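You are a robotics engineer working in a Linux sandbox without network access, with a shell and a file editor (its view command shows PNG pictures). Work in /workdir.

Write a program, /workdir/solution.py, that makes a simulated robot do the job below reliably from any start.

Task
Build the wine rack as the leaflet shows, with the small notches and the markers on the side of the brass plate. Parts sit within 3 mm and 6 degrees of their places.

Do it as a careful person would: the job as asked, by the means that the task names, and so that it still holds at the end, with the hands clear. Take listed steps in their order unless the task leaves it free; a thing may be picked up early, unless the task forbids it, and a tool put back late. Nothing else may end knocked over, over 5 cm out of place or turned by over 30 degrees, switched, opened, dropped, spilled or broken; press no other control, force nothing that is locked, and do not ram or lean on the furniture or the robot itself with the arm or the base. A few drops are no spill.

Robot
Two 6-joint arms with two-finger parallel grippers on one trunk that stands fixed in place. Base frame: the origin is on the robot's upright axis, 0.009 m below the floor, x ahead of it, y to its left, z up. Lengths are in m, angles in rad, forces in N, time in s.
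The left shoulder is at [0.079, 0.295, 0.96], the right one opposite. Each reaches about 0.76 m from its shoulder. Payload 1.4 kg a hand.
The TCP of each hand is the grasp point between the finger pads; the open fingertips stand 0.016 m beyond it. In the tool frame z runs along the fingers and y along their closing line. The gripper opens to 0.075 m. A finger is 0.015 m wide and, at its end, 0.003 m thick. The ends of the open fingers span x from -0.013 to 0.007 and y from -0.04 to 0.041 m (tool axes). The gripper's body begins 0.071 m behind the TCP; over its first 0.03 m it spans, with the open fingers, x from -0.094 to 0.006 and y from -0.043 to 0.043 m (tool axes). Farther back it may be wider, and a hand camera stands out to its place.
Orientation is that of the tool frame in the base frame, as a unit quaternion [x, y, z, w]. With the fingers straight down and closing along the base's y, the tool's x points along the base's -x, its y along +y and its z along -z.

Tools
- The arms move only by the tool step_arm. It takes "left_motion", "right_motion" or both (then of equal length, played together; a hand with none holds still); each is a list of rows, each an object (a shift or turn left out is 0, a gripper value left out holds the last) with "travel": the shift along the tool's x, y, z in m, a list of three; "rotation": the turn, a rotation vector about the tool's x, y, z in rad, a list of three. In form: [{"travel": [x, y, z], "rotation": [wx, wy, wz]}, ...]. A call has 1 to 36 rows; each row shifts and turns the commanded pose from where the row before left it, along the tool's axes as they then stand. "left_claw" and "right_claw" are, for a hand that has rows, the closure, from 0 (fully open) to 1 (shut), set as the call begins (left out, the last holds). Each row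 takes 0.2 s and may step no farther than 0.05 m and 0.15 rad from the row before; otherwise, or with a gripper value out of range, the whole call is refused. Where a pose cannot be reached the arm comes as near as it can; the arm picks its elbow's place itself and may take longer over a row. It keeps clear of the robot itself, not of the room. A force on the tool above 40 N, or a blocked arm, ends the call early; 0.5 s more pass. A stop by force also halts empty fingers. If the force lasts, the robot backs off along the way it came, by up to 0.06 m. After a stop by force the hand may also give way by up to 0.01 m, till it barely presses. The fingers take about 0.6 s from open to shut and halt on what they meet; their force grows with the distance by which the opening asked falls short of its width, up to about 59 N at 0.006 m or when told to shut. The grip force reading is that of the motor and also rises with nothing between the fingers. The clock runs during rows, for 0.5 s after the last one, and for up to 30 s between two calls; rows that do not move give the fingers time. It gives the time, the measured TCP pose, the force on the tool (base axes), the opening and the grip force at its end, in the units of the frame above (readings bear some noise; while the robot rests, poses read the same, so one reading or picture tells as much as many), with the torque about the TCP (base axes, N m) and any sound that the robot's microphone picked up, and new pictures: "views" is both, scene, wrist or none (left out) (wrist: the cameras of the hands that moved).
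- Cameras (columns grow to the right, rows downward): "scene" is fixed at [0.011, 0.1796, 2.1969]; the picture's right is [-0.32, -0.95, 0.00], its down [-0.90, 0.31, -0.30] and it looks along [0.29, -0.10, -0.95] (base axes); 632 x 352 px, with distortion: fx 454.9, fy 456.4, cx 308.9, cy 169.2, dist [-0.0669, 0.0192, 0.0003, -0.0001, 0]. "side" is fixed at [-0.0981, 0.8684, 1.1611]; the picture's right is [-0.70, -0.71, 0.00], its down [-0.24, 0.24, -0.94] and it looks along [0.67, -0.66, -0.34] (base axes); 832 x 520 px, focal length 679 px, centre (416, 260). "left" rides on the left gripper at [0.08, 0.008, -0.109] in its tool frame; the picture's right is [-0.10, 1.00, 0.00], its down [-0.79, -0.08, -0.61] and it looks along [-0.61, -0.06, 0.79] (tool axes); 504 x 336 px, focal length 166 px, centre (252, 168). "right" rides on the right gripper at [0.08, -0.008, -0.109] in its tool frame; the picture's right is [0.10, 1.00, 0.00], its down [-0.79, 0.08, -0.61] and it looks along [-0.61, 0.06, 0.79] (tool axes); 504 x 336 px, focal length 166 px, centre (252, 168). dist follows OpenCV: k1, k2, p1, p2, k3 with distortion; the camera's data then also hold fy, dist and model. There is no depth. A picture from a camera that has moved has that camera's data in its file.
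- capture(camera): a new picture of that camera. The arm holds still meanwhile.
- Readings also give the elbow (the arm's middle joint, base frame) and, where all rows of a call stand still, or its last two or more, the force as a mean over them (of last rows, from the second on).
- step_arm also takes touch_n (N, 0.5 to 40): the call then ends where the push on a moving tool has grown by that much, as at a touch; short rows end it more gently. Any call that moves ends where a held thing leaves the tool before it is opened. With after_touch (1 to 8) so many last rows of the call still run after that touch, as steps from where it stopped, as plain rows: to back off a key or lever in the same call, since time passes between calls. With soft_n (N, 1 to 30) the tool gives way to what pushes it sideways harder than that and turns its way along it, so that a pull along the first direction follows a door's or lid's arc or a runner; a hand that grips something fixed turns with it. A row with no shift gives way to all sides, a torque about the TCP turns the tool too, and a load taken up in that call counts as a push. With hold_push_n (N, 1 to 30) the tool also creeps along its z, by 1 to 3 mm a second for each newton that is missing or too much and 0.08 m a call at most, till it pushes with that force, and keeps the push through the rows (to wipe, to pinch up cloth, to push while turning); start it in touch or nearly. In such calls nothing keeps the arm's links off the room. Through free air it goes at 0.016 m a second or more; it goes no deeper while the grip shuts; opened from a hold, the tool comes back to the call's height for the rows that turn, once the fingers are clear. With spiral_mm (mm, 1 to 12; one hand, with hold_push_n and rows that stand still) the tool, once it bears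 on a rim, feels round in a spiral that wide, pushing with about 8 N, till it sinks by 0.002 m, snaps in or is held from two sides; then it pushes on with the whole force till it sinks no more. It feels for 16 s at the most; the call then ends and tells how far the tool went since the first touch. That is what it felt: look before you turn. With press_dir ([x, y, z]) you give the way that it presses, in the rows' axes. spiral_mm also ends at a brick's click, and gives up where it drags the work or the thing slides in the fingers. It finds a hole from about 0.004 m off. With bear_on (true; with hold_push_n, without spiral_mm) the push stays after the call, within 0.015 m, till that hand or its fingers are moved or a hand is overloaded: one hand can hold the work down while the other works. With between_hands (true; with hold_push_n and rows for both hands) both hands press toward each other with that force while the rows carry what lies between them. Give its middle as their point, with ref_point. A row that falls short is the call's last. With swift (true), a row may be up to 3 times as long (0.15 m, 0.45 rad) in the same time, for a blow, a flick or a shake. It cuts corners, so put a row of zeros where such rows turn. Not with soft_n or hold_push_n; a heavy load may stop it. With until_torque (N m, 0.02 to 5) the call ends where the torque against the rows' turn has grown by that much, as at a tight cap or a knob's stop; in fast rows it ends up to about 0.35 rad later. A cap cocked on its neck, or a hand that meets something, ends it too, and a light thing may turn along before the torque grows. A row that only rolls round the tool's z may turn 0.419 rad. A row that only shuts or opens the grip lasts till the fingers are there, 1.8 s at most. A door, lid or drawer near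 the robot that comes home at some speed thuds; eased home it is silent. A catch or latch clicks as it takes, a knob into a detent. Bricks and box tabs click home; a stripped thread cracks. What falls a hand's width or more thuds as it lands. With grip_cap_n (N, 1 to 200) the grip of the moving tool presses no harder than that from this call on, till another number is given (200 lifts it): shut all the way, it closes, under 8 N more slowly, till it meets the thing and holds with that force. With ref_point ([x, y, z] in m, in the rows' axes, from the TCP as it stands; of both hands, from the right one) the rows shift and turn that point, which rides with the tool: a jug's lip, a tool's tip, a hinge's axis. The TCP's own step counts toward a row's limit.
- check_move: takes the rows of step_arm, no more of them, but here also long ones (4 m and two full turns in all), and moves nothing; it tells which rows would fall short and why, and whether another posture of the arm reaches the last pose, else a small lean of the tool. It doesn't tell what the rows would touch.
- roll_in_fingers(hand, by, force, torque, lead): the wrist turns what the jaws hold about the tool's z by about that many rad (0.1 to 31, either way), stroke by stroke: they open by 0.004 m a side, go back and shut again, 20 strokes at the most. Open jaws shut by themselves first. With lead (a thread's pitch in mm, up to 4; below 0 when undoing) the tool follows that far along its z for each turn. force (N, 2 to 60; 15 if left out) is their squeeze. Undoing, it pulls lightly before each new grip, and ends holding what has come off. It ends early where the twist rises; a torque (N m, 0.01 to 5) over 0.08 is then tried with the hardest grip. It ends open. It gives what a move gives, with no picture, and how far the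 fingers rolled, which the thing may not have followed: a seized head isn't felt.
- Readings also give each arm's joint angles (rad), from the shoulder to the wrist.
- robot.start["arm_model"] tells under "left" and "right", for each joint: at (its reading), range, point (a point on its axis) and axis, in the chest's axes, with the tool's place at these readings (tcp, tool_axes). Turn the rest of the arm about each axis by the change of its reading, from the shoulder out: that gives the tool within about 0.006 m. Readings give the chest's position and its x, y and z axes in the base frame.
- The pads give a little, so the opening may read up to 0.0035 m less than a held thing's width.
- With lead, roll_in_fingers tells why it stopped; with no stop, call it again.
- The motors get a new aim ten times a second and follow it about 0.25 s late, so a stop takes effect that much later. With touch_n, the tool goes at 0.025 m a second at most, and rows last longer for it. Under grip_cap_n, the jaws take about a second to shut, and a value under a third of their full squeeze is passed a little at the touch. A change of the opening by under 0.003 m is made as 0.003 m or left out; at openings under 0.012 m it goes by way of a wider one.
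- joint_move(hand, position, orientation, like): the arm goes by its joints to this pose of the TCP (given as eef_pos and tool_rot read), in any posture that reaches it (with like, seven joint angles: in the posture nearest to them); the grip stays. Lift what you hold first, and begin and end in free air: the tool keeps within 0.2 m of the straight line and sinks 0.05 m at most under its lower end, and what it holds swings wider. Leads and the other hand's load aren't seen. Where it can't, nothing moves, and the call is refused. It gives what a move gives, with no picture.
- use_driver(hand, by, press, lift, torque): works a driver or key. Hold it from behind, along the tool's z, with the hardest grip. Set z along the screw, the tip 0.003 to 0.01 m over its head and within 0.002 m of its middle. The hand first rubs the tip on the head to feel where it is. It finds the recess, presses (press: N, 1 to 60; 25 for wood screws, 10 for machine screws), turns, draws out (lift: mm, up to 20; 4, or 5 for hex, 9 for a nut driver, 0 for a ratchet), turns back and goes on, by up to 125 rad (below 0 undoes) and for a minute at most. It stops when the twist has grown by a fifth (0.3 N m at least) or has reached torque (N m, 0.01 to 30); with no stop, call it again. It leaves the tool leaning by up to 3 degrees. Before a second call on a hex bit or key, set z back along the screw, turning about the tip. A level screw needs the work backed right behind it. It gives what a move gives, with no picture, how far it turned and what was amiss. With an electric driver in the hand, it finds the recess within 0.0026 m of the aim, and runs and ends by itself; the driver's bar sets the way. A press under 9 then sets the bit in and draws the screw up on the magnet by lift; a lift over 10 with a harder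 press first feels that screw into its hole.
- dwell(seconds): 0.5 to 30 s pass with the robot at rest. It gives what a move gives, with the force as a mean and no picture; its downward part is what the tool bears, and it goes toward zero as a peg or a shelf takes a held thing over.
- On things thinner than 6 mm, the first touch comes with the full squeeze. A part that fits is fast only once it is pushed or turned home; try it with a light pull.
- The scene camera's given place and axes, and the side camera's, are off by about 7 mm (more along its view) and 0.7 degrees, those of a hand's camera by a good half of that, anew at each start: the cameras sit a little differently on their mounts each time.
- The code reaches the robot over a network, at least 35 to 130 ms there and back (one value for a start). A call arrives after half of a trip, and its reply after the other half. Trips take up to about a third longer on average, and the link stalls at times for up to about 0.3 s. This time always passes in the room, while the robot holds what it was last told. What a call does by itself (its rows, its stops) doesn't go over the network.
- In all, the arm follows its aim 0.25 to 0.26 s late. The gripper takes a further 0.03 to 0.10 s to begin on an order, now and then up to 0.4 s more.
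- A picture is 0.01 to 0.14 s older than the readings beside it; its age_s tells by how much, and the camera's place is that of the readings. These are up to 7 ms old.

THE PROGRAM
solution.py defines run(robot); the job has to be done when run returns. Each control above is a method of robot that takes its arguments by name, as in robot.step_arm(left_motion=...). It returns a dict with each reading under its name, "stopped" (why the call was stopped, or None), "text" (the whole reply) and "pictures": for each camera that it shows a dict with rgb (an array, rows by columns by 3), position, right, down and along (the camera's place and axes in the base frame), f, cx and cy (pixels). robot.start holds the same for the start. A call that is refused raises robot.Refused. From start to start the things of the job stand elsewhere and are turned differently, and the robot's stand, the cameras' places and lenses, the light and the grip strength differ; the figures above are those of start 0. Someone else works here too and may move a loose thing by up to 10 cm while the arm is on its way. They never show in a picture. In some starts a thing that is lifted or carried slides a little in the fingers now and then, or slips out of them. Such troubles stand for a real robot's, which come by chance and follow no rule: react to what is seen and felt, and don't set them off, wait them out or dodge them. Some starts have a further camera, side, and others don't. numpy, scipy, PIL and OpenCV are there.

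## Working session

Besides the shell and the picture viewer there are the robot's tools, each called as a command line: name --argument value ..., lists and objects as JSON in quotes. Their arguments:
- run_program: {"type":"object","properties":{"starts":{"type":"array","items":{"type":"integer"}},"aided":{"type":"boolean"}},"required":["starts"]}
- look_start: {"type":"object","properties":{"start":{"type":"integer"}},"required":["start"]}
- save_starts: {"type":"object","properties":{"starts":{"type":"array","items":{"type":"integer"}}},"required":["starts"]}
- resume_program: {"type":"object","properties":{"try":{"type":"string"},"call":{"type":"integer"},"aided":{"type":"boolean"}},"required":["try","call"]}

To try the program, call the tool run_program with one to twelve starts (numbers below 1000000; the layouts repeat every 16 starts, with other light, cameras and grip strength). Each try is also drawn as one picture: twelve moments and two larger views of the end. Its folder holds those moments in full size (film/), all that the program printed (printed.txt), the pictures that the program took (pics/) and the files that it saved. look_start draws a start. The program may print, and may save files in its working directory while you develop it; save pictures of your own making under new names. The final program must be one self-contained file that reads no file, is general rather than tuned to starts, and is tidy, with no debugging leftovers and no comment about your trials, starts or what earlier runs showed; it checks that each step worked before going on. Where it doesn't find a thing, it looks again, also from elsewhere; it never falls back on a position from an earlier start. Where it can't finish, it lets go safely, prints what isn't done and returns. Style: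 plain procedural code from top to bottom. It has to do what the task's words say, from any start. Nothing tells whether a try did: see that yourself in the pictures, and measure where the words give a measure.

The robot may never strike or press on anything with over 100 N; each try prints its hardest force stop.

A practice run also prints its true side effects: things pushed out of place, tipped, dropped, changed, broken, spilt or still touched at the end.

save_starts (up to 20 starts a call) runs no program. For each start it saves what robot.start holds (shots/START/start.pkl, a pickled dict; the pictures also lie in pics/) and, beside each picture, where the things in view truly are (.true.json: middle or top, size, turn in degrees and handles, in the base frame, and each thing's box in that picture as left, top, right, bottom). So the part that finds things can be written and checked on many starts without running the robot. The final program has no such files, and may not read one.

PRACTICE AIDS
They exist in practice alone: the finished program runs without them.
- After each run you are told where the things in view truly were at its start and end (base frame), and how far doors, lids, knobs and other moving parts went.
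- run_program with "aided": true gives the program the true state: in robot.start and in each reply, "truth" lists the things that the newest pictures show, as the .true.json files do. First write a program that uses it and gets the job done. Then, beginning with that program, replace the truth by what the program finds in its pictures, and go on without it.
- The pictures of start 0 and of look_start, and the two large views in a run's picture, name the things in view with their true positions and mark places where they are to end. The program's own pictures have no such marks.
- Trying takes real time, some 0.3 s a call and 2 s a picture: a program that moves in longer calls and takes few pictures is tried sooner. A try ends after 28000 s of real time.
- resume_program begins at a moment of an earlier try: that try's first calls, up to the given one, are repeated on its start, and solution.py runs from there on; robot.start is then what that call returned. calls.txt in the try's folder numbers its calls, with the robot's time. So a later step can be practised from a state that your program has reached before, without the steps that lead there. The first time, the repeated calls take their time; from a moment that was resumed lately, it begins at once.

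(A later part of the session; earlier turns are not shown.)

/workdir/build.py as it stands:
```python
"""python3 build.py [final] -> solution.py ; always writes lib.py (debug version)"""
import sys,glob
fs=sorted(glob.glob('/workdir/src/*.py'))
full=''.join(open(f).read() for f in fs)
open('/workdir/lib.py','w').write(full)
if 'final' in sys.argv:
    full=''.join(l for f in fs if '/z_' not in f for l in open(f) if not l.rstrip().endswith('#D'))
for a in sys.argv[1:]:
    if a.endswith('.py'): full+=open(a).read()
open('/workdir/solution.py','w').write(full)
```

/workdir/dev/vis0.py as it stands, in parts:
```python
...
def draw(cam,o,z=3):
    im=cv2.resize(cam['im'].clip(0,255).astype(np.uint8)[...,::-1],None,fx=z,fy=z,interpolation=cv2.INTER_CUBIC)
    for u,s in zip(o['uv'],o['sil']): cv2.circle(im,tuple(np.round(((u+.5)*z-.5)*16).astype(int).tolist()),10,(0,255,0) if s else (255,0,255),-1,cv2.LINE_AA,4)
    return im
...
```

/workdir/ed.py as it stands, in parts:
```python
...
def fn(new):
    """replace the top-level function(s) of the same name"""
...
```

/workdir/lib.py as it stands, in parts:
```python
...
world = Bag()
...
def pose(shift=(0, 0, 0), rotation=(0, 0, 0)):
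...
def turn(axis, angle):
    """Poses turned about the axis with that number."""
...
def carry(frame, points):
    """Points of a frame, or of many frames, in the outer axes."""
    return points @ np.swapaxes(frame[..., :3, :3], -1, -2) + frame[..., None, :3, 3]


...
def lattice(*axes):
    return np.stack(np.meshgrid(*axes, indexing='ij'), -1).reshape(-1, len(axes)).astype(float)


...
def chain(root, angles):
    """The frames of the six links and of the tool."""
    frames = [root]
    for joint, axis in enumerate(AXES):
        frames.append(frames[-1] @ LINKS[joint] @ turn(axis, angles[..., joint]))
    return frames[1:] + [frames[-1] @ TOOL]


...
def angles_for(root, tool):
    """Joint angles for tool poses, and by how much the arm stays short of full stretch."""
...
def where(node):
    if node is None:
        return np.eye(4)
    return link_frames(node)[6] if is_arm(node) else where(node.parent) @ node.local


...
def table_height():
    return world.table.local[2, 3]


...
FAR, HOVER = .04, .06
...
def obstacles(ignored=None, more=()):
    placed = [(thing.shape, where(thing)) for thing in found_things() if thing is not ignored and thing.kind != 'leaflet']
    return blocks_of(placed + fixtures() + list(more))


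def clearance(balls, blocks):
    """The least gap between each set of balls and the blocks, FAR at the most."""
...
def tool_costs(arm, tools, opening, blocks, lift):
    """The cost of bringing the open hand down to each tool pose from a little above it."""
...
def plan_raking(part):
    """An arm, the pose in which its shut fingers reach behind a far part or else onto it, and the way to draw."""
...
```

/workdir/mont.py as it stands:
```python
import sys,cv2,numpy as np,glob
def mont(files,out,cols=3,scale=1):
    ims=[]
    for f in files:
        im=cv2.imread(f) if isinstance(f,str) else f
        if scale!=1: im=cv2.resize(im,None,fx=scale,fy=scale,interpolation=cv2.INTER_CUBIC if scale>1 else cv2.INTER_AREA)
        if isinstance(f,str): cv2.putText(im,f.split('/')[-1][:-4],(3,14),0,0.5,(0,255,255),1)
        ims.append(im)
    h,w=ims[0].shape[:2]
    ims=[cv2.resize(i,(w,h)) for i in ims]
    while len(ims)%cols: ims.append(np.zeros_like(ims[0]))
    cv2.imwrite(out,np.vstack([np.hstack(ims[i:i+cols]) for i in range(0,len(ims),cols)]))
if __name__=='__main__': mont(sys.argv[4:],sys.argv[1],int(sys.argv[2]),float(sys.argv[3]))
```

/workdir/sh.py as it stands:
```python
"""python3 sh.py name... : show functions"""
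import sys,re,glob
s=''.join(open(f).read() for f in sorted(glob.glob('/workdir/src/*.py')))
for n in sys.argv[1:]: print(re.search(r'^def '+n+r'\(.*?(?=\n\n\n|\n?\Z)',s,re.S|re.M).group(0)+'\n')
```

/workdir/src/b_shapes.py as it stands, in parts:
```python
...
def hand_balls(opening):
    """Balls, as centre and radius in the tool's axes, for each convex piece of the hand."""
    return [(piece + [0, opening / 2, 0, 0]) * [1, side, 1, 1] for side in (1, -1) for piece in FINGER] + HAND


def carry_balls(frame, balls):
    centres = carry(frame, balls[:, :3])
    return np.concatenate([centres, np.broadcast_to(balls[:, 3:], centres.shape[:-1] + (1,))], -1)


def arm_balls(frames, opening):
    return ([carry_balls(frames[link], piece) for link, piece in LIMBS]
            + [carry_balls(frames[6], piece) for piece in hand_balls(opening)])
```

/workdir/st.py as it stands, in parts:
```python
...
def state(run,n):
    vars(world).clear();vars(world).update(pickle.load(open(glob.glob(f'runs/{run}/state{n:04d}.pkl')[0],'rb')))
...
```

View /workdir/runs/023_start62/film.png

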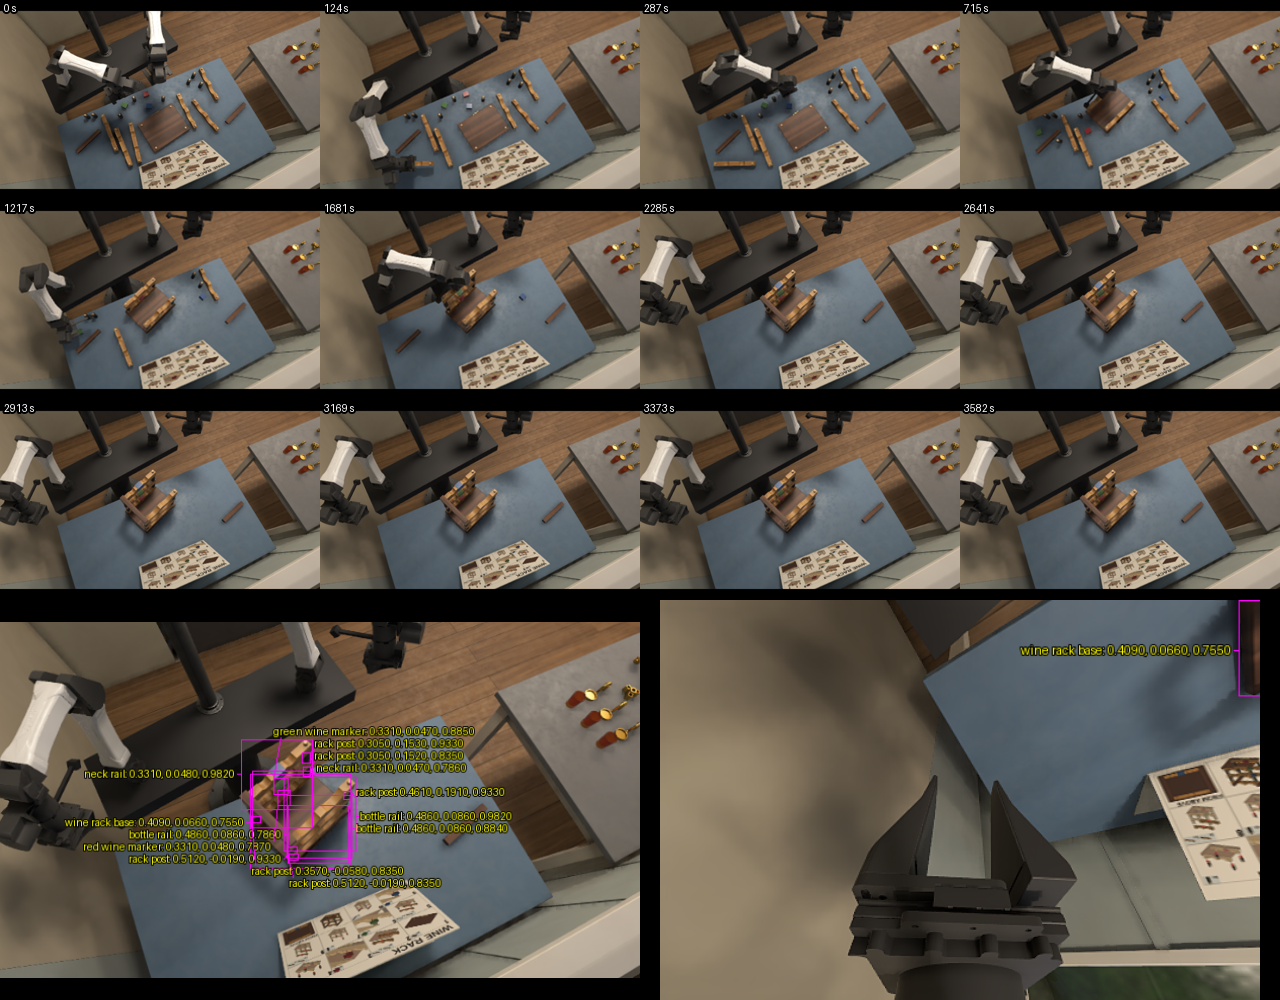

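```bash
cd /workdir && cat st.py; ls runs/023_start62/state08* runs/023_start62/state09*; python3 sh.py arm_balls angles_for mount_next; grep -n "HOVER\b.*=" src/*.py | head; grep -n "top bar" src/b_shapes.py
```

```text
import os;os.environ['OMP_NUM_THREADS']=os.environ['OPENBLAS_NUM_THREADS']='1'
import sys,glob,time
import lib
from lib import *
from mont import mont
def state(run,n):
    vars(world).clear();vars(world).update(pickle.load(open(glob.glob(f'runs/{run}/state{n:04d}.pkl')[0],'rb')))
def shot(run,n):
    w,cam,im,f,c=pickle.load(open(glob.glob(f'runs/{run}/look{n:04d}.pkl')[0],'rb'));vars(world).clear();vars(world).update(w);im=im.astype(np.float32)
    return Bag(camera=cam,frame=where(cam),image=im,light=(im/100)**2.2,focal=f,centre=c,size=np.array(im.shape[1::-1]),colours=None)
def calls(run):
    f=open(glob.glob(f'runs/{run}/calls.pkl')[0],'rb');C={}
    while 1:
        try:c=pickle.load(f);C[c[0]]=c
        except EOFError:return C
runs/023_start62/state0839.pkl
runs/023_start62/state0869.pkl
runs/023_start62/state0879.pkl
runs/023_start62/state0892.pkl
runs/023_start62/state0900.pkl
runs/023_start62/state0912.pkl
runs/023_start62/state0921.pkl
runs/023_start62/state0933.pkl
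runs/023_start62/state0943.pkl
runs/023_start62/state0955.pkl
runs/023_start62/state0963.pkl
runs/023_start62/state0975.pkl
runs/023_start62/state0978.pkl
runs/023_start62/state0981.pkl
runs/023_start62/state0984.pkl
def arm_balls(frames, opening):
    return ([carry_balls(frames[link], piece) for link, piece in LIMBS]
            + [carry_balls(frames[6], piece) for piece in hand_balls(opening)])

def angles_for(root, tool):
    """Joint angles for tool poses, and by how much the arm stays short of full stretch."""
    wrist = inv(root) @ tool @ inv(TOOL)
    swing = np.arctan2(wrist[..., 1, 3], wrist[..., 0, 3])
    wrist = turn(2, -swing) @ wrist
    pitch = np.arctan2(wrist[..., 0, 2], wrist[..., 2, 2])
    bend = -np.arcsin(np.clip(wrist[..., 1, 2], -1, 1))
    roll = np.arctan2(wrist[..., 1, 0], wrist[..., 1, 1])
    out = wrist[..., 0, 3] - LINKS[1, 0, 3] - LINKS[4, 2, 3] * np.sin(pitch)
    up = wrist[..., 2, 3] - LINKS[4, 2, 3] * np.cos(pitch)
    upper, fore, span = norm(LINKS[2, :3, 3]), norm(LINKS[3, :3, 3]), np.hypot(out, up)
    fold = np.arccos(np.clip((span ** 2 - upper ** 2 - fore ** 2) / (2 * upper * fore), -1, 1))
    shoulder = np.arctan2(out, up) - np.arctan2(fore * np.sin(fold), upper + fore * np.cos(fold))
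    elbow = fold - np.arctan2(LINKS[3, 0, 3], LINKS[3, 2, 3])
    return np.stack([swing, shoulder, elbow, pitch - shoulder - elbow, bend, roll], -1), upper + fore - span

def mount_next():
    """Does the next thing toward filling a slot of the current step, the farthest first."""
    world.site = where(world.base)
    world.reserved = blocks_of([(world.base.shape, world.site)])
    if clear_away([part for part in loose_parts()
                   if part.parent is world.table and part.failures < 6 and is_over_base(middle_of(part))[0]]):
        return
    slots = [slot for slot in vacant_slots() if slot.step == due_step()]
    slot = max(slots, key=lambda slot: (world.site @ slot.local)[0, 3])
    parts = [part for part in loose_parts() if part.kind == slot.kind]
    for direct in (True, False):
        moves = [plan_move(part, [slot], obstacles(part), direct=direct) for part in parts]
        moves = [move for move in moves if move and (move.cost < 5 or not direct)]
        if moves:
            carry_out(min(moves, key=lambda move: move.cost + move.part.failures))
            world.caution = 1
            return
    if not (any(make_way_to(part) for part in parts)
            or any(seek(part) for part in world.parts if part.kind == slot.kind and not part.found)):
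        if world.caution < .5:
            raise RuntimeError(f'no {slot.kind} can be brought to the rack')
        world.caution -= .3
        for part in parts:
            part.found, part.misses = False, 2

src/f_plan.py:5:FAR, HOVER = .04, .06
80:    elif kind == 'top bar':
```

View /workdir/runs/023_start62/look0874.jpg

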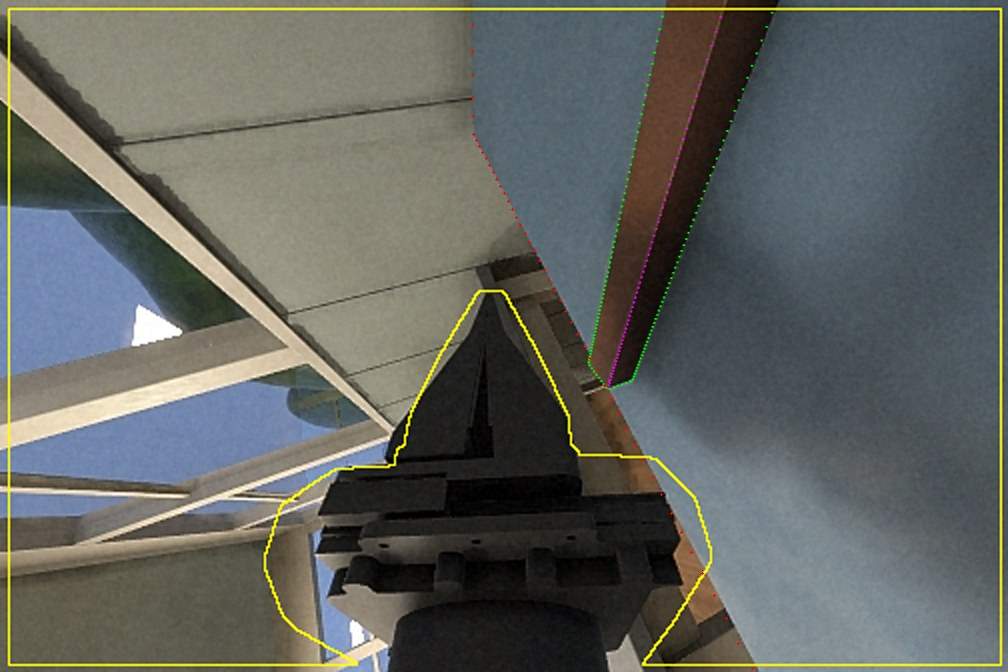

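```bash
cd /workdir && sed -n 76,90p src/b_shapes.py; python3 sh.py grasps_of holds_at hand_balls; cat > t_rk.py <<'E'
from st import *
state('023_start62',869)
part=[p for p in world.parts if p.kind=='top bar' and not p.slot][0]
frame,shape=where(part),part.shape
print(shape.high,shape.middle,table_height(),world.caution)
shares, beyond, tilts, rolls = lattice(np.linspace(-1, 1, 11), (.018,.021,.025, .03, .035, .04, .045, .05),np.radians(np.arange(30, 71, 2.5)), np.radians(np.arange(-90, 91, 45))).T
spots = carry(frame, shape.middle + np.outer(shares * shape.high[0], X))
arm=world.arms[0]
for h in(.008,.011):
  bearings = turn(2, np.arctan2(*(spots - arm.shoulder[:3, 3]).T[1::-1]))
  tips = np.c_[(spots + beyond[:, None] * bearings[:, :3, 0])[:, :2], 0*shares+table_height()+h]
  tools = pose(tips) @ bearings @ turn(1, -tilts) @ turn(2, rolls) @ turn(1, np.pi) @ pose(-.016 * Z)
  ang,slack=angles_for(arm.parent.local,tools)
  pieces=arm_balls(chain(arm.parent.local,ang),0)
  balls=np.concatenate([carry_balls(tools,p) for p in hand_balls(0)],-2)
  gap=clearance(balls*[1,1,1,1.15],obstacles())
  for g in(.002,0,-.002,-.004):
    ok=np.flatnonzero(gap>g);b=ok[np.argsort(-slack[ok])[:3]]
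    print(h,g,[(shares[i].round(1),beyond[i],np.degrees(tilts[i]).round(),np.degrees(rolls[i]).round(),slack[i].round(4)) for i in b])
E
python3 t_rk.py | sed 's/np.float64//g'
```

```text
        pegs = lattice((-PEG_X, PEG_X), (0,), (RAIL_HEIGHT,))
    elif kind == 'post':
        add_tube(shape, 0 * Z, POST_HEIGHT, .0119, 0, BLACK)
        pegs = [POST_HEIGHT * Z]
    elif kind == 'top bar':
        add_beam(shape, .184, .024, BAR_HEIGHT, WALNUT)
    elif kind in MARKERS:
        add_beam(shape, .0356, .0305, MARKER_HEIGHT, MARKERS[kind])
        shape.edges = [edge for edge in shape.edges if edge[2] > .001 or edge[4] == 0]
        walls = [(.0152, -.0122, 0), (-.0122, .0152, 0), (.0152, .0152, MARKER_ROOF - MARKER_HEIGHT)]
        shape.solids = [(BOX_FACES, np.array([.0178, left, MARKER_HEIGHT, .0178, right, foot]), MARKERS[kind])
                        for left, right, foot in walls]
    else:
        add_prism(shape, [(-.077, .003), (.077, .26), (.074, .265)], .206, PAPER, .015)
        shape.blocks = [(pose(.133 * Z, .535 * Y), (.003, .21, .156, 0)), (pose(), (.09, .21, .003, 0))]
def grasps_of(kind, toppled=False):
    """The ways to hold a part. Those with a finite mounting cost can press it home; the costliest are for righting it."""
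    grasps = []

    def add(spot, tilts, width, mounting=(1, 0), extra=0, quarter_turn=0 * Z, back=0):
        for tilt in tilts:
            local = pose(spot, np.pi / 2 * quarter_turn) @ turn(1, np.pi - np.radians(tilt)) @ pose(-back * Z)
            cost = .4 * (tilt / 45) ** 2 + extra if mounting[0] <= tilt <= mounting[1] else np.inf
            grasps.append(Bag(local=local, width=width, extra=extra, mounting=cost))

    if kind == 'base':
        add((0, 0, .009), range(0, 56, 5), 2 * PEG_RADIUS, back=.011)
    elif kind == 'post':
        add((0, 0, .04), range(-48, 65, 8), .024, (-48, 56))
        add((0, 0, .052), (54, 58, 62), .024, extra=1, back=.007)
        add((0, 0, POST_HEIGHT + .0105), (60, 64, 68), 2 * PEG_RADIUS, extra=3, back=.01)
        add((0, 0, .035), (-120, -90, -65, -45, -35, 50, 58, 66, 90, 115, 135), .024, extra=5, back=.0115)
    elif kind in MARKERS:
        add((0, 0, .022), range(-40, 49, 8), .0305, (-40, 40))
        add((-.008, 0, .024), (44, 48, 52), .0305, extra=1.5, back=.007)
        add((0, 0, .024), range(-48, 49, 12), .0356, extra=1.5, quarter_turn=Z)
        add((0, 0, .025), (44, 48, 52), .0356, extra=3, quarter_turn=Z, back=.01)
        add((0, 0, .016), range(0, 360, 10), .0305, extra=5, back=.013)
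        add((0, 0, .021), range(-130, 131, 10), .0356, extra=5, quarter_turn=Z, back=.013)
    elif kind in RAILS:
        add((0, 0, .028), range(-16, 33, 8), .024, (-16, 32))
        add((0, 0, .028), (38,), .024, (38, 38), extra=1.2, back=.003)
        add((-.085, 0, .028), range(0, 49, 12), .024, (0, 36), extra=1)
        add((.085, 0, .028), range(-36, 0, 6), .024, (-36, 0), extra=1)
        add((-PEG_X, 0, .031), range(42, 55, 3), .024, extra=2, back=.003)
        for side in (-1, 1):
            add((0, 0, .02), (0, 15, 30, 40), RAIL_HEIGHT, extra=8, quarter_turn=side * X, back=.01)
            add((side * PEG_X, 0, .048), (-60, -45, -35, 50, 58, 66), 2 * PEG_RADIUS, extra=8, quarter_turn=Z, back=.0115)
    else:
        add((0, 0, .012), range(-24, 41, 8), .024, (-24, 40), back=.01)
        add((-.055, 0, .012), range(0, 41, 10), .024, (0, 40), extra=.7, back=.009)
        add((.055, 0, .013), (-30, -20), .024, (-30, 0), extra=.7, back=.009)
        add((-.078, 0, .013), range(30, 49, 3), .024, extra=1.5, back=.009)
    return [grasp for grasp in grasps if toppled or grasp.extra < 5]

def holds_at(part, frames, blocks, mounting=False):
    """For each pose of a part, each arm and each grasp: the least cost, and the tool's pose for it."""
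    grasps = grasps_of(part.kind, is_toppled(part))
    tools = frames[:, None, None] @ (symmetries(part.kind) @ np.array([grasp.local for grasp in grasps])[:, None])
    lift = approach_height(part.kind) if mounting else HOVER
    costs = np.stack([tool_costs(arm, tools, approach_opening(grasps[0].width), blocks, lift)
                      for arm in world.arms], 1)
    tools = np.take_along_axis(tools[:, None], costs.argmin(-1)[..., None, None, None], 3)[:, :, :, 0]
    return costs.min(-1) + [grasp.mounting if mounting else grasp.extra for grasp in grasps], tools

def hand_balls(opening):
    """Balls, as centre and radius in the tool's axes, for each convex piece of the hand."""
    return [(piece + [0, opening / 2, 0, 0]) * [1, side, 1, 1] for side in (1, -1) for piece in FINGER] + HAND

[0.092 0.012 0.02 ] [0.   0.   0.01] 0.7389589503321603 1
0.008 0.002 [((1.0), (0.05), (58.0), (0.0), (-0.0038)), ((0.8), (0.05), (58.0), (0.0), (-0.0039)), ((1.0), (0.045), (55.0), (0.0), (-0.006))]
0.008 0 [((1.0), (0.05), (60.0), (0.0), (0.0029)), ((0.8), (0.05), (60.0), (0.0), (0.0027)), ((0.6), (0.05), (60.0), (0.0), (0.0021))]
0.008 -0.002 [((1.0), (0.05), (63.0), (0.0), (0.009)), ((0.8), (0.05), (63.0), (0.0), (0.0088)), ((0.6), (0.05), (63.0), (0.0), (0.0082))]
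0.008 -0.004 [((1.0), (0.04), (70.0), (-45.0), (0.0343)), ((1.0), (0.035), (65.0), (-45.0), (0.0319)), ((1.0), (0.04), (68.0), (-45.0), (0.031))]
0.011 0.002 [((1.0), (0.045), (60.0), (0.0), (0.0081)), ((0.8), (0.045), (60.0), (0.0), (0.008)), ((0.6), (0.045), (60.0), (0.0), (0.0074))]
0.011 0 [((1.0), (0.045), (63.0), (0.0), (0.0143)), ((0.8), (0.045), (63.0), (0.0), (0.0141)), ((0.6), (0.045), (63.0), (0.0), (0.0135))]
0.011 -0.002 [((1.0), (0.045), (65.0), (0.0), (0.0198)), ((1.0), (0.05), (68.0), (0.0), (0.0197)), ((0.8), (0.045), (65.0), (0.0), (0.0197))]
0.011 -0.004 [((1.0), (0.035), (70.0), (-45.0), (0.0398)), ((1.0), (0.025), (63.0), (-45.0), (0.0376)), ((1.0), (0.03), (65.0), (-45.0), (0.0373))]
```

```bash
cd /workdir && cat ed.py | head -40; cat src/z_debug.py | head -80; cat > e1.py <<'E'
from ed import *
fn('''def plan_raking(part):
    """An arm, the pose in which its shut fingers reach as deep as they can behind a far part, and the way to draw."""
    options, frame, shape = [], where(part), part.shape
    shares, beyond, rises, tilts, rolls = lattice(np.linspace(-.8, .8, 5), np.arange(.02, .051, .005), np.arange(5) * .003,
                                                  np.radians(np.arange(30, 67, 3)), np.radians(np.arange(-90, 91, 45))).T
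    spots = carry(frame, shape.middle + np.outer(shares * shape.high[0], X))
    for arm in world.arms:
        bearings = turn(2, np.arctan2(*(spots - arm.shoulder[:3, 3]).T[1::-1]))
        tips = np.c_[(spots + beyond[:, None] * bearings[:, :3, 0])[:, :2], table_height() + .008 + rises]
        tools = pose(tips) @ bearings @ turn(1, -tilts) @ turn(2, rolls) @ turn(1, np.pi) @ pose(-.016 * Z)
        costs = tool_costs(arm, tools, 0, obstacles(), HOVER) + 4 * abs(shares) + 500 * rises + 4 * tilts
        best = np.argmin(costs + part.failures * np.random.random(len(costs)))
        pulls = pose(np.outer(np.arange(0, .26, .01), -bearings[best, :3, 0]))
        gaps = clearance(carry_balls(pulls @ frame, shape.balls), obstacles(part))
        free = (gaps > min(gaps[0] - .004, .02)) & np.isfinite(tool_costs(arm, pulls @ tools[best], 0, obstacles(part), HOVER))
        free &= norm((pulls @ tools[best] - arm.shoulder)[:, :2, 3], axis=1) > .47
        if np.isfinite(costs[best]) and free[:6].all():
            options.append((costs[best], arm, tools[best], pulls[np.cumprod(free).sum() - 1]))
    return min(options, key=lambda option: option[0])[1:] if options else None
''')
E
python3 e1.py; python3 build.py; cat > t_rk.py <<'E'
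from st import *
for run,n in(('023_start62',869),('023_start70',914),('023_start67',853)):
  for d in (0,.01,.02,.03,.04):
    state(run,n)
    part=max([p for p in world.parts if p.kind=='top bar' and not p.slot],key=lambda p:where(p)[0,3])
    part.local=pose(d*X)@part.local
    t=time.time();p=plan_raking(part)
    if p: print(run,d,p[0].name,np.degrees(np.arccos(-p[1][2,2])).round(),(p[1]@pose(.016*Z))[:3,3]-where(part)[:3,3],p[1][:3,1],p[2][:3,3],round(time.time()-t,1))
    else: print(run,d,None)
E
python3 t_rk.py
```

```text
"""edit helper: ed(old,new) finds the one src file containing old"""
import glob
def ed(old,new):
    hits=[(f,open(f).read()) for f in sorted(glob.glob('/workdir/src/*.py'))];n=sum(s.count(old) for f,s in hits)
    if n!=1: print('EDIT FAILED',n,repr(old[:70]));return
    for f,s in hits:
        if old in s: open(f,'w').write(s.replace(old,new))
def fn(new):
    """replace the top-level function(s) of the same name"""
    import re
    for part in re.split(r'\n\n\n(?=def )',new.strip('\n')):
        name=re.match(r'def (\w+)',part).group(1)
        for f in sorted(glob.glob('/workdir/src/*.py')):
            s=open(f).read();m=re.search(r'^def '+name+r'\(.*?(?=\n\n\n|\n?\Z)',s,re.S|re.M)
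            if m: open(f,'w').write(s[:m.start()]+part+s[m.end():]);last=(f,part);break
        else:
            f,p=last;s=open(f).read();open(f,'w').write(s.replace(p,p+'\n\n\n'+part));last=(f,part);print('added',name)
def rm(*names):
    import re
    for name in names:
        for f in sorted(glob.glob('/workdir/src/*.py')):
            s=open(f).read();m=re.search(r'^def '+name+r'\(.*?(\n\n\n|\Z)',s,re.S|re.M)
            if m: open(f,'w').write((s[:m.start()]+s[m.end():]).rstrip('\n')+'\n')


import pickle, time as _time
cv2.setNumThreads(1)
np.set_printoptions(precision=3, suppress=True, linewidth=170)
DBG = Bag(lines=[], loud=False, pics=[], n=0, draw=False)
def debug(*a):
    s = ' '.join(f'{x:.4g}' if isinstance(x, (float, np.floating)) else str(x.round(1) if a[0] in ('above', 'nodded', 'eased', 'pressed', 'MOUNTED') and isinstance(x, np.ndarray) else x) for x in a)
    DBG.lines.append(f'[{DBG.n}] ' + s)
    if DBG.loud: print(s)
    if hasattr(DBG, 'log'): DBG.log.write(DBG.lines[-1] + '\n')
def tag(t): return t.kind.split()[0][:4] + str([i for i, x in enumerate(world.things) if x is t][0])
def drawn(view, z=2):
    up_to_date([view])
    im = view.image.clip(0, 255).astype(np.uint8)[..., ::-1].copy()
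    e = cv2.morphologyEx(view.hidden.astype(np.uint8), cv2.MORPH_GRADIENT, np.ones((2, 2), np.uint8)) > 0
    im[e] = (0, 255, 255)
    im = cv2.resize(im, None, fx=z, fy=z, interpolation=cv2.INTER_CUBIC)
    if found_things():
        o = outline(view, found_things())
        for u, s in zip(o.pixels, o.rim): cv2.circle(im, tuple(np.round(((u + .5) * z - .5) * 16).astype(int).tolist()), 8, (0, 255, 0) if s else (255, 0, 255), -1, cv2.LINE_AA, 4)
    if world.table.edge is not None:
        f, h = world.table.edge; f = where(world.table) @ f; f[2, 3] = 0; c = carry(f, CORNERS[[0, 1, 3, 2, 0]] * [*h, 0]) + table_height() * Z
        for a, b in zip(c, c[1:]):
            for u in project(view, np.linspace(a, b, 60)): cv2.circle(im, tuple(np.clip(u * z, -99, 9999).astype(int).tolist()), 1, (0, 0, 255), -1)
    return im
def debug_observe(view, things, attempt, odds, doubts, wrong):
    if wrong.any(): debug('  doubt', attempt, [f'{tag(t)} o{o:.0f} s{t.shown:.0f} m{t.match:.2f} t{t.tinted:.2f}' for t, o, w in zip(things, odds, wrong) if w])
import os, json, traceback
DBG.resumed = False; DBG.drops = []; DBG.turns = 100; DBG.truth = None; DBG.files = True; DBG.stamp = _time.time()
def debug_start(robot):
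    cfg = json.load(open('/workdir/cfg.json')) if os.path.exists('/workdir/cfg.json') else {}
    print('cfg', cfg, os.getcwd(), os.cpu_count())
    DBG.turns = cfg.get('turns', 100); DBG.drops = cfg.get('drops', []); DBG.log = open('log.txt', 'w', buffering=1); DBG.calls = open('calls.pkl', 'wb')
    def wrap(name):
        def call(**kw):
            reply = getattr(robot, name)(**kw); DBG.n += 1
            if reply.get('truth'): DBG.truth = reply['truth']
            if 'sound' in reply['text'].lower() or 'heard' in reply['text']: debug('SOUND', [l for l in reply['text'].split('\n') if 'sound' in l.lower() or 'heard' in l])
            pickle.dump((DBG.n, name, {k: v for k, v in kw.items() if 'motion' not in k}, [a.command for a in world.arms], {k: v for k, v in reply.items() if k != 'pictures'}), DBG.calls); DBG.calls.flush()
            return reply
        return call
    proxy = Bag(start=robot.start, Refused=robot.Refused, **{n: wrap(n) for n in ('step_arm', 'capture', 'dwell', 'joint_move')})
    if robot.start['time_s'] > 0:
        w = pickle.load(open(cfg['state'], 'rb')); vars(world).update(w); world.robot = proxy; DBG.resumed = True; DBG.n = w['n']; exec(cfg.get('exec', ''))
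    return proxy
def debug_drop(move):
    arm, part = move.arm, move.part; k = part.kind.split()[-1]
    if k not in DBG.drops: return False
    DBG.drops.remove(k); rng = np.random.default_rng(int(1e6 * where(arm)[0, 3]))
    for i in range(300):
        frame = where(part); mid = pose(middle_of(part)); to = mid.copy()
        if i < 100 and rng.random() < .35: to[:2, 3] = where(world.base)[:2, 3] + rng.uniform(-.1, .1, 2); to[2, 3] += .03
        spin = pose(rotation=frame[:3, 0] * rng.choice([-.9, .9]) if k == 'rail' else rng.uniform(.8, 1.4) * unit(rng.normal(size=3) * [1, 1, 0]))
        tool = to @ turn(2, rng.normal() * .3) @ spin @ inv(mid) @ where(arm)
        if np.isfinite(tool_costs(arm, tool[None], .05, obstacles(part), .01))[0] and travel_to(arm, tool): break
    set_opening(arm, .07); travel_to(arm, raised(tool, .03)); set_opening(arm, 0); debug('THROWN', tag(part), to[:3, 3])
    return True
def debug_dump(name, *more):
    w = dict(vars(world), robot=None, n=DBG.n)
    pickle.dump((w, *more) if more else w, open(name, 'wb'))
def debug_save():
    debug('STATE', f'real {_time.time() - DBG.stamp:.0f}s cpu {_time.process_time():.0f}s')
    if DBG.files: debug_dump(f'state{DBG.n:04d}.pkl')
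    DBG.count = getattr(DBG, 'count', 0) + 1
    return DBG.count
def debug_before(view):
    debug_dump(f'look{DBG.n:04d}.pkl', view.camera, view.image.astype(np.uint8), view.focal, view.centre)
def debug_after(view):
    cv2.imwrite(f'look{DBG.n:04d}.jpg', drawn(view), [cv2.IMWRITE_JPEG_QUALITY, 88])
    for a in world.arms:
        p = held_by(a)
        if p: debug('   held', tag(p), f's{p.shown:.0f} m{p.match:.2f} t{p.tinted:.2f}', np.round(1000 * p.local[:3, 3], 1), np.round(p.local[:3, 2], 3))
vars(DBG).update(dict(gain=0), **json.loads(os.environ.get('P', '{}')))
023_start62 0 left 54.0 [0.038 0.013 0.017] [0.558 0.186 0.809] [-0.237 -0.079 -0.   ] 0.1
023_start62 0.01 left 57.0 [0.038 0.012 0.017] [0.517 0.17  0.839] [-0.237 -0.078 -0.   ] 0.1
023_start62 0.02 left 60.0 [0.033 0.011 0.02 ] [0.476 0.154 0.866] [-0.238 -0.077 -0.   ] 0.1
023_start62 0.03 left 60.0 [ 0.041 -0.027  0.02 ] [0.483 0.128 0.866] [-0.242 -0.064 -0.   ] 0.1
023_start62 0.04 None
023_start70 0 left 39.0 [0.048 0.015 0.008] [0.74  0.236 0.629] [-0.2   -0.064 -0.   ] 0.2
023_start70 0.01 left 42.0 [0.048 0.015 0.008] [0.709 0.223 0.669] [-0.21  -0.066 -0.   ] 0.2
023_start70 0.02 left 42.0 [0.043 0.013 0.008] [0.71  0.219 0.669] [-0.21  -0.065 -0.   ] 0.2
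023_start70 0.03 left 45.0 [0.043 0.013 0.011] [0.677 0.206 0.707] [-0.22  -0.067 -0.   ] 0.1
023_start70 0.04 left 48.0 [0.038 0.011 0.014] [0.641 0.192 0.743] [-0.23  -0.069 -0.   ] 0.1
023_start67 0 right 30.0 [ 0.049 -0.008  0.008] [ 0.855 -0.136  0.5  ] [-0.128  0.02  -0.   ] 0.2
023_start67 0.01 right 30.0 [ 0.049 -0.008  0.008] [ 0.856 -0.133  0.5  ] [-0.138  0.022 -0.   ] 0.2
023_start67 0.02 right 30.0 [ 0.049 -0.008  0.008] [ 0.856 -0.131  0.5  ] [-0.148  0.023 -0.   ] 0.2
023_start67 0.03 right 30.0 [ 0.049 -0.007  0.008] [ 0.856 -0.129  0.5  ] [-0.158  0.024 -0.   ] 0.2
023_start67 0.04 right 30.0 [ 0.049 -0.007  0.008] [ 0.857 -0.127  0.5  ] [-0.168  0.025 -0.   ] 0.2
```

```bash
cd /workdir && echo '{"turns":8,"state":"/workdir/runs/023_start62/state0869.pkl"}' > cfg.json; python3 build.py; grep -n "STOPPED" -B6 -A3 runs/023_start6[478]/log.txt | grep -v "held\|STATE" | cut -c1-200
```

```text
runs/023_start64/log.txt-149-[194] here inf 3.964
runs/023_start64/log.txt-150-[194] SLIDE [(0, 12, 22), (2, 12, 27)]
runs/023_start64/log.txt-151-[199]    settle 1 [ 1. -2. -2.  6.  0. -1.] [-1.  3.  1.  1.  0.  1.]
runs/023_start64/log.txt-152-[202]    settle 2.3 [-3. -2.  9. -6. -1.  4.] [-0.  2. -0.  4.  0.  1.]
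runs/023_start64/log.txt-153-[203] grip base0 0.0115
runs/023_start64/log.txt-154-[208]    settle 2.5 [-2.  6.  3. -5. -3.  2.] [ 0.  0.  1. -0. -0.  0.]
runs/023_start64/log.txt:155:[211] STOPPED stopped in row 15 (right hand): the force on the tool passed its limit at 40 N (the readings are from after the stop); the commanded pose is now the measured
runs/023_start64/log.txt-156-[211] HINDERED 0 0.005575
runs/023_start64/log.txt-157-[216] slid [ 0.02   0.146  0.     0.002 -0.    -0.265]
--
runs/023_start67/log.txt-444-[777]   doubt 0 ['gree19 o6 s19 m0.44 t0.00']
runs/023_start67/log.txt-445-[777]   check [-1.058  0.281  0.011] 38.24 0.8427
runs/023_start67/log.txt-446-[781] MOUNTED blue20 [-0.9  0.3 -0.1] 0.8138
runs/023_start67/log.txt-448-[781] MOVE top9 left table 10.48 [ 0.35  -0.39   0.745]
runs/023_start67/log.txt-449-[787]    settle 1.2 [-0.  4. -7. 12. -0. -4.] [ 0.  0. -0.  0.  0. -0.]
runs/023_start67/log.txt:450:[790] STOPPED stopped in row 10 (left hand): the force on the tool passed its limit at 40 N (the readings are from after the stop); the commanded pose is now the measured 
runs/023_start67/log.txt-451-[790] HINDERED 0 0.001691
runs/023_start67/log.txt-452-[791] FAILED top9
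runs/023_start67/log.txt-454-[791] MOVE top9 left table 10.44 [ 0.36  -0.31   0.745]
runs/023_start67/log.txt-455-[795]    settle 2.6 [ 1.  1.  3.  4.  6. -2.] [0. 0. 0. 0. 0. 0.]
runs/023_start67/log.txt:456:[798] STOPPED stopped in row 10 (left hand): the force on the tool passed its limit at 40 N (the readings are from after the stop); the commanded pose is now the measured 
runs/023_start67/log.txt-457-[798] HINDERED 0 0.002562
runs/023_start67/log.txt-458-[799] FAILED top9
--
runs/023_start68/log.txt-141-[186]    settle 2.5 [  3.   7. -11.   3.  -3.  -3.] [ 2.  2.  8. -2. -0.  2.]
runs/023_start68/log.txt-142-[187] grip base0 0.0115
runs/023_start68/log.txt-143-[192]    settle 2.1 [-1. -3.  9. -1. -1. -3.] [-1. -0.  1.  0. -0.  0.]
runs/023_start68/log.txt-144-[195]    settle 2.6 [-2. -1. 10. -3. -0.  1.] [-1. -2.  6. -0. -1. -2.]
runs/023_start68/log.txt-145-[196] grip base0 0.0115
runs/023_start68/log.txt-146-[198] lag [array([ 23.,   4.,   9., -24.,  32.,  -8.]), array([-21.,   4.,   8.,  35., -37.,  -9.])]
runs/023_start68/log.txt:147:[203] STOPPED None ['left hand out of reach, approached as far as the arm can: row 13 (row 13: the arm would meet the other arm; short by 0.014 m and 0.035 rad)']
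runs/023_start68/log.txt:148:[207] STOPPED None ['right hand out of reach, approached as far as the arm can: row 2 (row 2: the arm would meet the other arm; short by 0.016 m and 0.052 rad)']
runs/023_start68/log.txt-149-[209] slid [ 0.002  0.005 -0.     0.003 -0.001 -0.036]
runs/023_start68/log.txt-151-[209] site [ 0.499 -0.097  0.735  0.002 -0.002 -0.709] [ 0.495 -0.1    0.735  0.     0.    -0.709] 5.296 [0.7 1.8 0.7 0.5 0.6 0.6 0.9 0.4 1.7 0.8 0.6 0.7 0.7 1.  0.7 1.8 1
```

resume_program --try "023_start62" --call 869 --aided true

```text
start 62: the program ran to its end; ended at 2079 s after 63 calls; force stops 1, the hardest at 40 N; side effects: none; picture: runs/024_start62/film.png
truly, at the start (base frame, m): wine rack base middle [0.554, 0.073, 0.755], turned -89.0 degrees; bottle rail middle [0.545, 0.249, 0.764], turned -8.0 degrees; neck rail middle [0.543, -0.123, 0.764], turned 164.0 degrees; red wine marker middle [0.313, 0.089, 0.751], turned 80.0 degrees; rack post middle [0.453, 0.427, 0.773], turned 129.0 degrees; rack post middle [0.393, 0.372, 0.773], turned -25.0 degrees; rack post middle [0.372, 0.427, 0.773], turned -10.0 degrees; rack post middle [0.403, 0.166, 0.773], turned -36.0 degrees; bottle rail middle [0.631, 0.333, 0.764], turned 4.0 degrees; neck rail middle [0.528, -0.196, 0.764], turned -6.0 degrees; green wine marker middle [0.306, -0.066, 0.751], turned -146.0 degrees; rack post middle [0.357, -0.12, 0.773], turned 21.0 degrees; rack post middle [0.25, -0.3, 0.773], turned -79.0 degrees; rack post middle [0.306, 0.007, 0.773], turned 162.0 degrees; rack post middle [0.269, -0.258, 0.773], turned 89.0 degrees; bottle rail middle [0.473, 0.48, 0.764], turned -9.0 degrees
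truly, at the end (base frame, m): wine rack base middle [0.409, 0.066, 0.755], turned -76.0 degrees; bottle rail middle [0.486, 0.086, 0.786], turned -76.0 degrees; neck rail middle [0.331, 0.047, 0.786], turned -76.0 degrees; red wine marker middle [0.331, 0.048, 0.787], turned 103.0 degrees; rack post middle [0.461, 0.191, 0.933], turned 35.0 degrees; rack post middle [0.305, 0.152, 0.835], turned -76.0 degrees; rack post middle [0.512, -0.019, 0.933], turned -114.0 degrees; rack post middle [0.461, 0.191, 0.835], turned -52.0 degrees; bottle rail middle [0.486, 0.086, 0.884], turned -76.0 degrees; neck rail middle [0.331, 0.048, 0.982], turned 104.0 degrees; green wine marker middle [0.331, 0.047, 0.885], turned -76.0 degrees; rack post middle [0.357, -0.058, 0.835], turned 26.0 degrees; rack post middle [0.305, 0.153, 0.933], turned -99.0 degrees; rack post middle [0.512, -0.019, 0.835], turned 78.0 degrees; rack post middle [0.357, -0.057, 0.933], turned 173.0 degrees; bottle rail middle [0.486, 0.086, 0.982], turned -76.0 degrees
cfg {'turns': 8, 'state': '/workdir/runs/023_start62/state0869.pkl'} /workdir/runs/024_start62 2
Not mounted: top bar
```

```bash
cd /workdir && grep -v "held\|STATE" runs/024_start62/log.txt | cut -c1-190; python3 sh.py step shaken take_hold reach_for
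```

```text
[869] RAKE top9 left [ 0.767  0.256 -0.588  0.746  0.529  0.765] [-0.237 -0.079 -0.   ]
[874]   doubt 0 ['top9 o19 s127 m0.84 t0.61']
[874] RAKE top9 left [ 0.765  0.263 -0.588  0.75   0.537  0.765] [-0.236 -0.081 -0.   ]
[878]    settle 2.2 [  1.  27. -51.  33.  -4.   5.] [ 0.  0. -0.  0. -0. -0.]
[880] STOPPED stopped in row 2 (left hand): the force on the tool passed its limit at 40 N (the readings are from after the stop); the commanded pose is now the measured one []
[881] SEEK top9 False
[887] detect top bar 0.7335 0.6982 0 [ 0.722  0.52   0.739  0.     0.    -1.388] [0.73 0.6  0.58 0.61 0.52 0.45 0.73 0.61 0.6  0.58 0.73 0.61 0.6  0.58 0.73 0.6  0.6  0.57 0.73 0.61 0.55 0.5
[890] detect top bar 0.8255 0.7544 0 [ 0.721  0.518  0.739  0.     0.    -1.383] [0.82 0.57 0.59 0.75 0.52 0.53 0.83 0.39 0.55 0.82 0.48 0.56 0.26 0.39 0.55 0.83 0.59 0.52]
[893] detect top bar 0.8184 0.7329 0 [ 0.72   0.518  0.739  0.     0.    -1.385] [0.82 0.7  0.61 0.62 0.58 0.61 0.82 0.71 0.33 0.61 0.81 0.71 0.6  0.49 0.38 0.7  0.47 0.34 0.82 0.69 0.34 0.6
[893] SOUGHT top9 True [ 0.72   0.518  0.739  0.     0.    -1.385]
[893] RAKE top9 left [ 0.738  0.244 -0.629  0.747  0.527  0.763] [-0.237 -0.078 -0.   ]
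[896] RAKE top9 left [ 0.794  0.269 -0.545  0.748  0.533  0.768] [-0.237 -0.08  -0.   ]
[901]    settle 2.8 [-3.  4. -1.  6.  1. 17.] [ 0.  0. -0.  0. -0.  0.]
[906] SEEK top9 False
[913] detect top bar 0.8739 0.7613 0 [ 0.648  0.494  0.739  0.     0.    -1.33 ] [0.87 0.75 0.68 0.7  0.87 0.75 0.69 0.68 0.87 0.75 0.7  0.67 0.87 0.75 0.52 0.68 0.87 0.75 0.69 0.67 0.87 0.7
[916] detect top bar 0.8655 0.6966 0 [ 0.648  0.493  0.739  0.     0.    -1.328] [0.86 0.74 0.65 0.66 0.46 0.47 0.87 0.74 0.65 0.62 0.86 0.74 0.65 0.62 0.87 0.74 0.65 0.45 0.86 0.74 0.64 0.5
[919] detect top bar 0.8683 0.7213 0 [ 0.648  0.493  0.739  0.     0.    -1.33 ] [0.87 0.75 0.68 0.68 0.61 0.63 0.31 0.74 0.67 0.63 0.87 0.75 0.66 0.67 0.87 0.74 0.68 0.63 0.87 0.74 0.66 0.6
[919] SOUGHT top9 True [ 0.648  0.493  0.739  0.     0.    -1.33 ]
[919] RAKE top9 left [ 0.475  0.156 -0.866  0.678  0.503  0.761] [-0.171 -0.056 -0.   ]
[922] RAKE top9 left [ 0.516  0.175 -0.839  0.683  0.511  0.761] [-0.17  -0.058 -0.   ]
[927]    settle 1.4 [ -1.   5. -12.  17.  -5.   7.] [-0.  0. -0.  0.  0.  0.]
def step(arms, paths, **options):
    """Takes arms through sets of motor angles, one row to a set, and tells whether they went all the way."""
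    paths = np.array([np.vstack([arm.command, np.clip(path, LOWEST, HIGHEST)]) for arm, path in zip(arms, paths)])
    while row_sizes(paths).max() > .98:
        long = np.flatnonzero(row_sizes(paths).max(0) > .98)
        paths = np.insert(paths, long + 1, (paths[:, long] + paths[:, long + 1]) / 2, axis=1)
    for first in range(0, paths.shape[1] - 1, 36):
        for arm, path in zip(arms, paths[:, first:first + 37]):
            arm.command = path[-1]
            options[arm.name + '_motion'] = [{'travel': row[:3], 'rotation': row[3:]} for row in rows_of(path).tolist()]
        try:
            reply = world.robot.step_arm(**options)
        except world.robot.Refused:
            debug('EXC', traceback.format_exc()[-300:])  #D
            for arm, path in zip(arms, paths):
                arm.command = path[first]
            return False
        take_readings(reply)
        if reply['stopped'] or 'out of reach' in reply['text']:
            debug('STOPPED', reply['stopped'], [line for line in reply['text'].split('\n') if 'reach' in line])  #D
            for arm in arms:
                arm.command, arm.astray = arm.angles, not reply['stopped']
            return False
    return True

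def shaken(path):
    """A path with a tremor that dies away at its end, which keeps the joints from sticking."""
    sizes = np.r_[np.full(len(path), .85), np.linspace(1, .42, 6), 0] * (-1) ** np.arange(len(path) + 7)[::-1]
    tremor = TREMOR * (1 + .04 * abs(weight_torques(path[-1])))
    return np.vstack([path, np.tile(path[-1], (7, 1))]) + np.outer(sizes, tremor)

def take_hold(move):
    arm, part = move.arm, move.part
    if not reach_for(arm, part, move.grip, move.width):
        return False
    attach(part, arm)
    world.covariance[part.span, part.span] += in_own_axes(part, where(arm), [.0005, .004, .0005, .03, .005, .03])
    constrain(part, where(arm) @ inv(move.grip), where(arm), [1, .0003, 1, .005, 1, .005])
    return True

def reach_for(arm, thing, grip, width):
    """Lowers the open fingers round a thing, looking on the way, and shuts them. Tells whether they hold it."""
    planned = where(thing) @ grip
    set_opening(arm, approach_opening(width))
    if not travel_to(arm, raised(planned, HOVER)):
        return False
    for height, tolerance in ((.03, .005), (0, .0025)):
        look(arm.name)
        thing.misses += thing.amiss
        tool = where(thing) @ grip
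        if doubtful_things() or miss(arm, planned, tool) > .012 or not settle_at(arm, raised(tool, height), tolerance):
            break
    else:
        set_opening(arm, 0)
        debug('grip', tag(thing), arm.opening)  #D
        if -.004 < arm.opening - width < .002:
            return True
        set_opening(arm, approach_opening(max(width, arm.opening)))
        thing.misses = 2
    ease(arm, raised(planned, HOVER))
    return False
```

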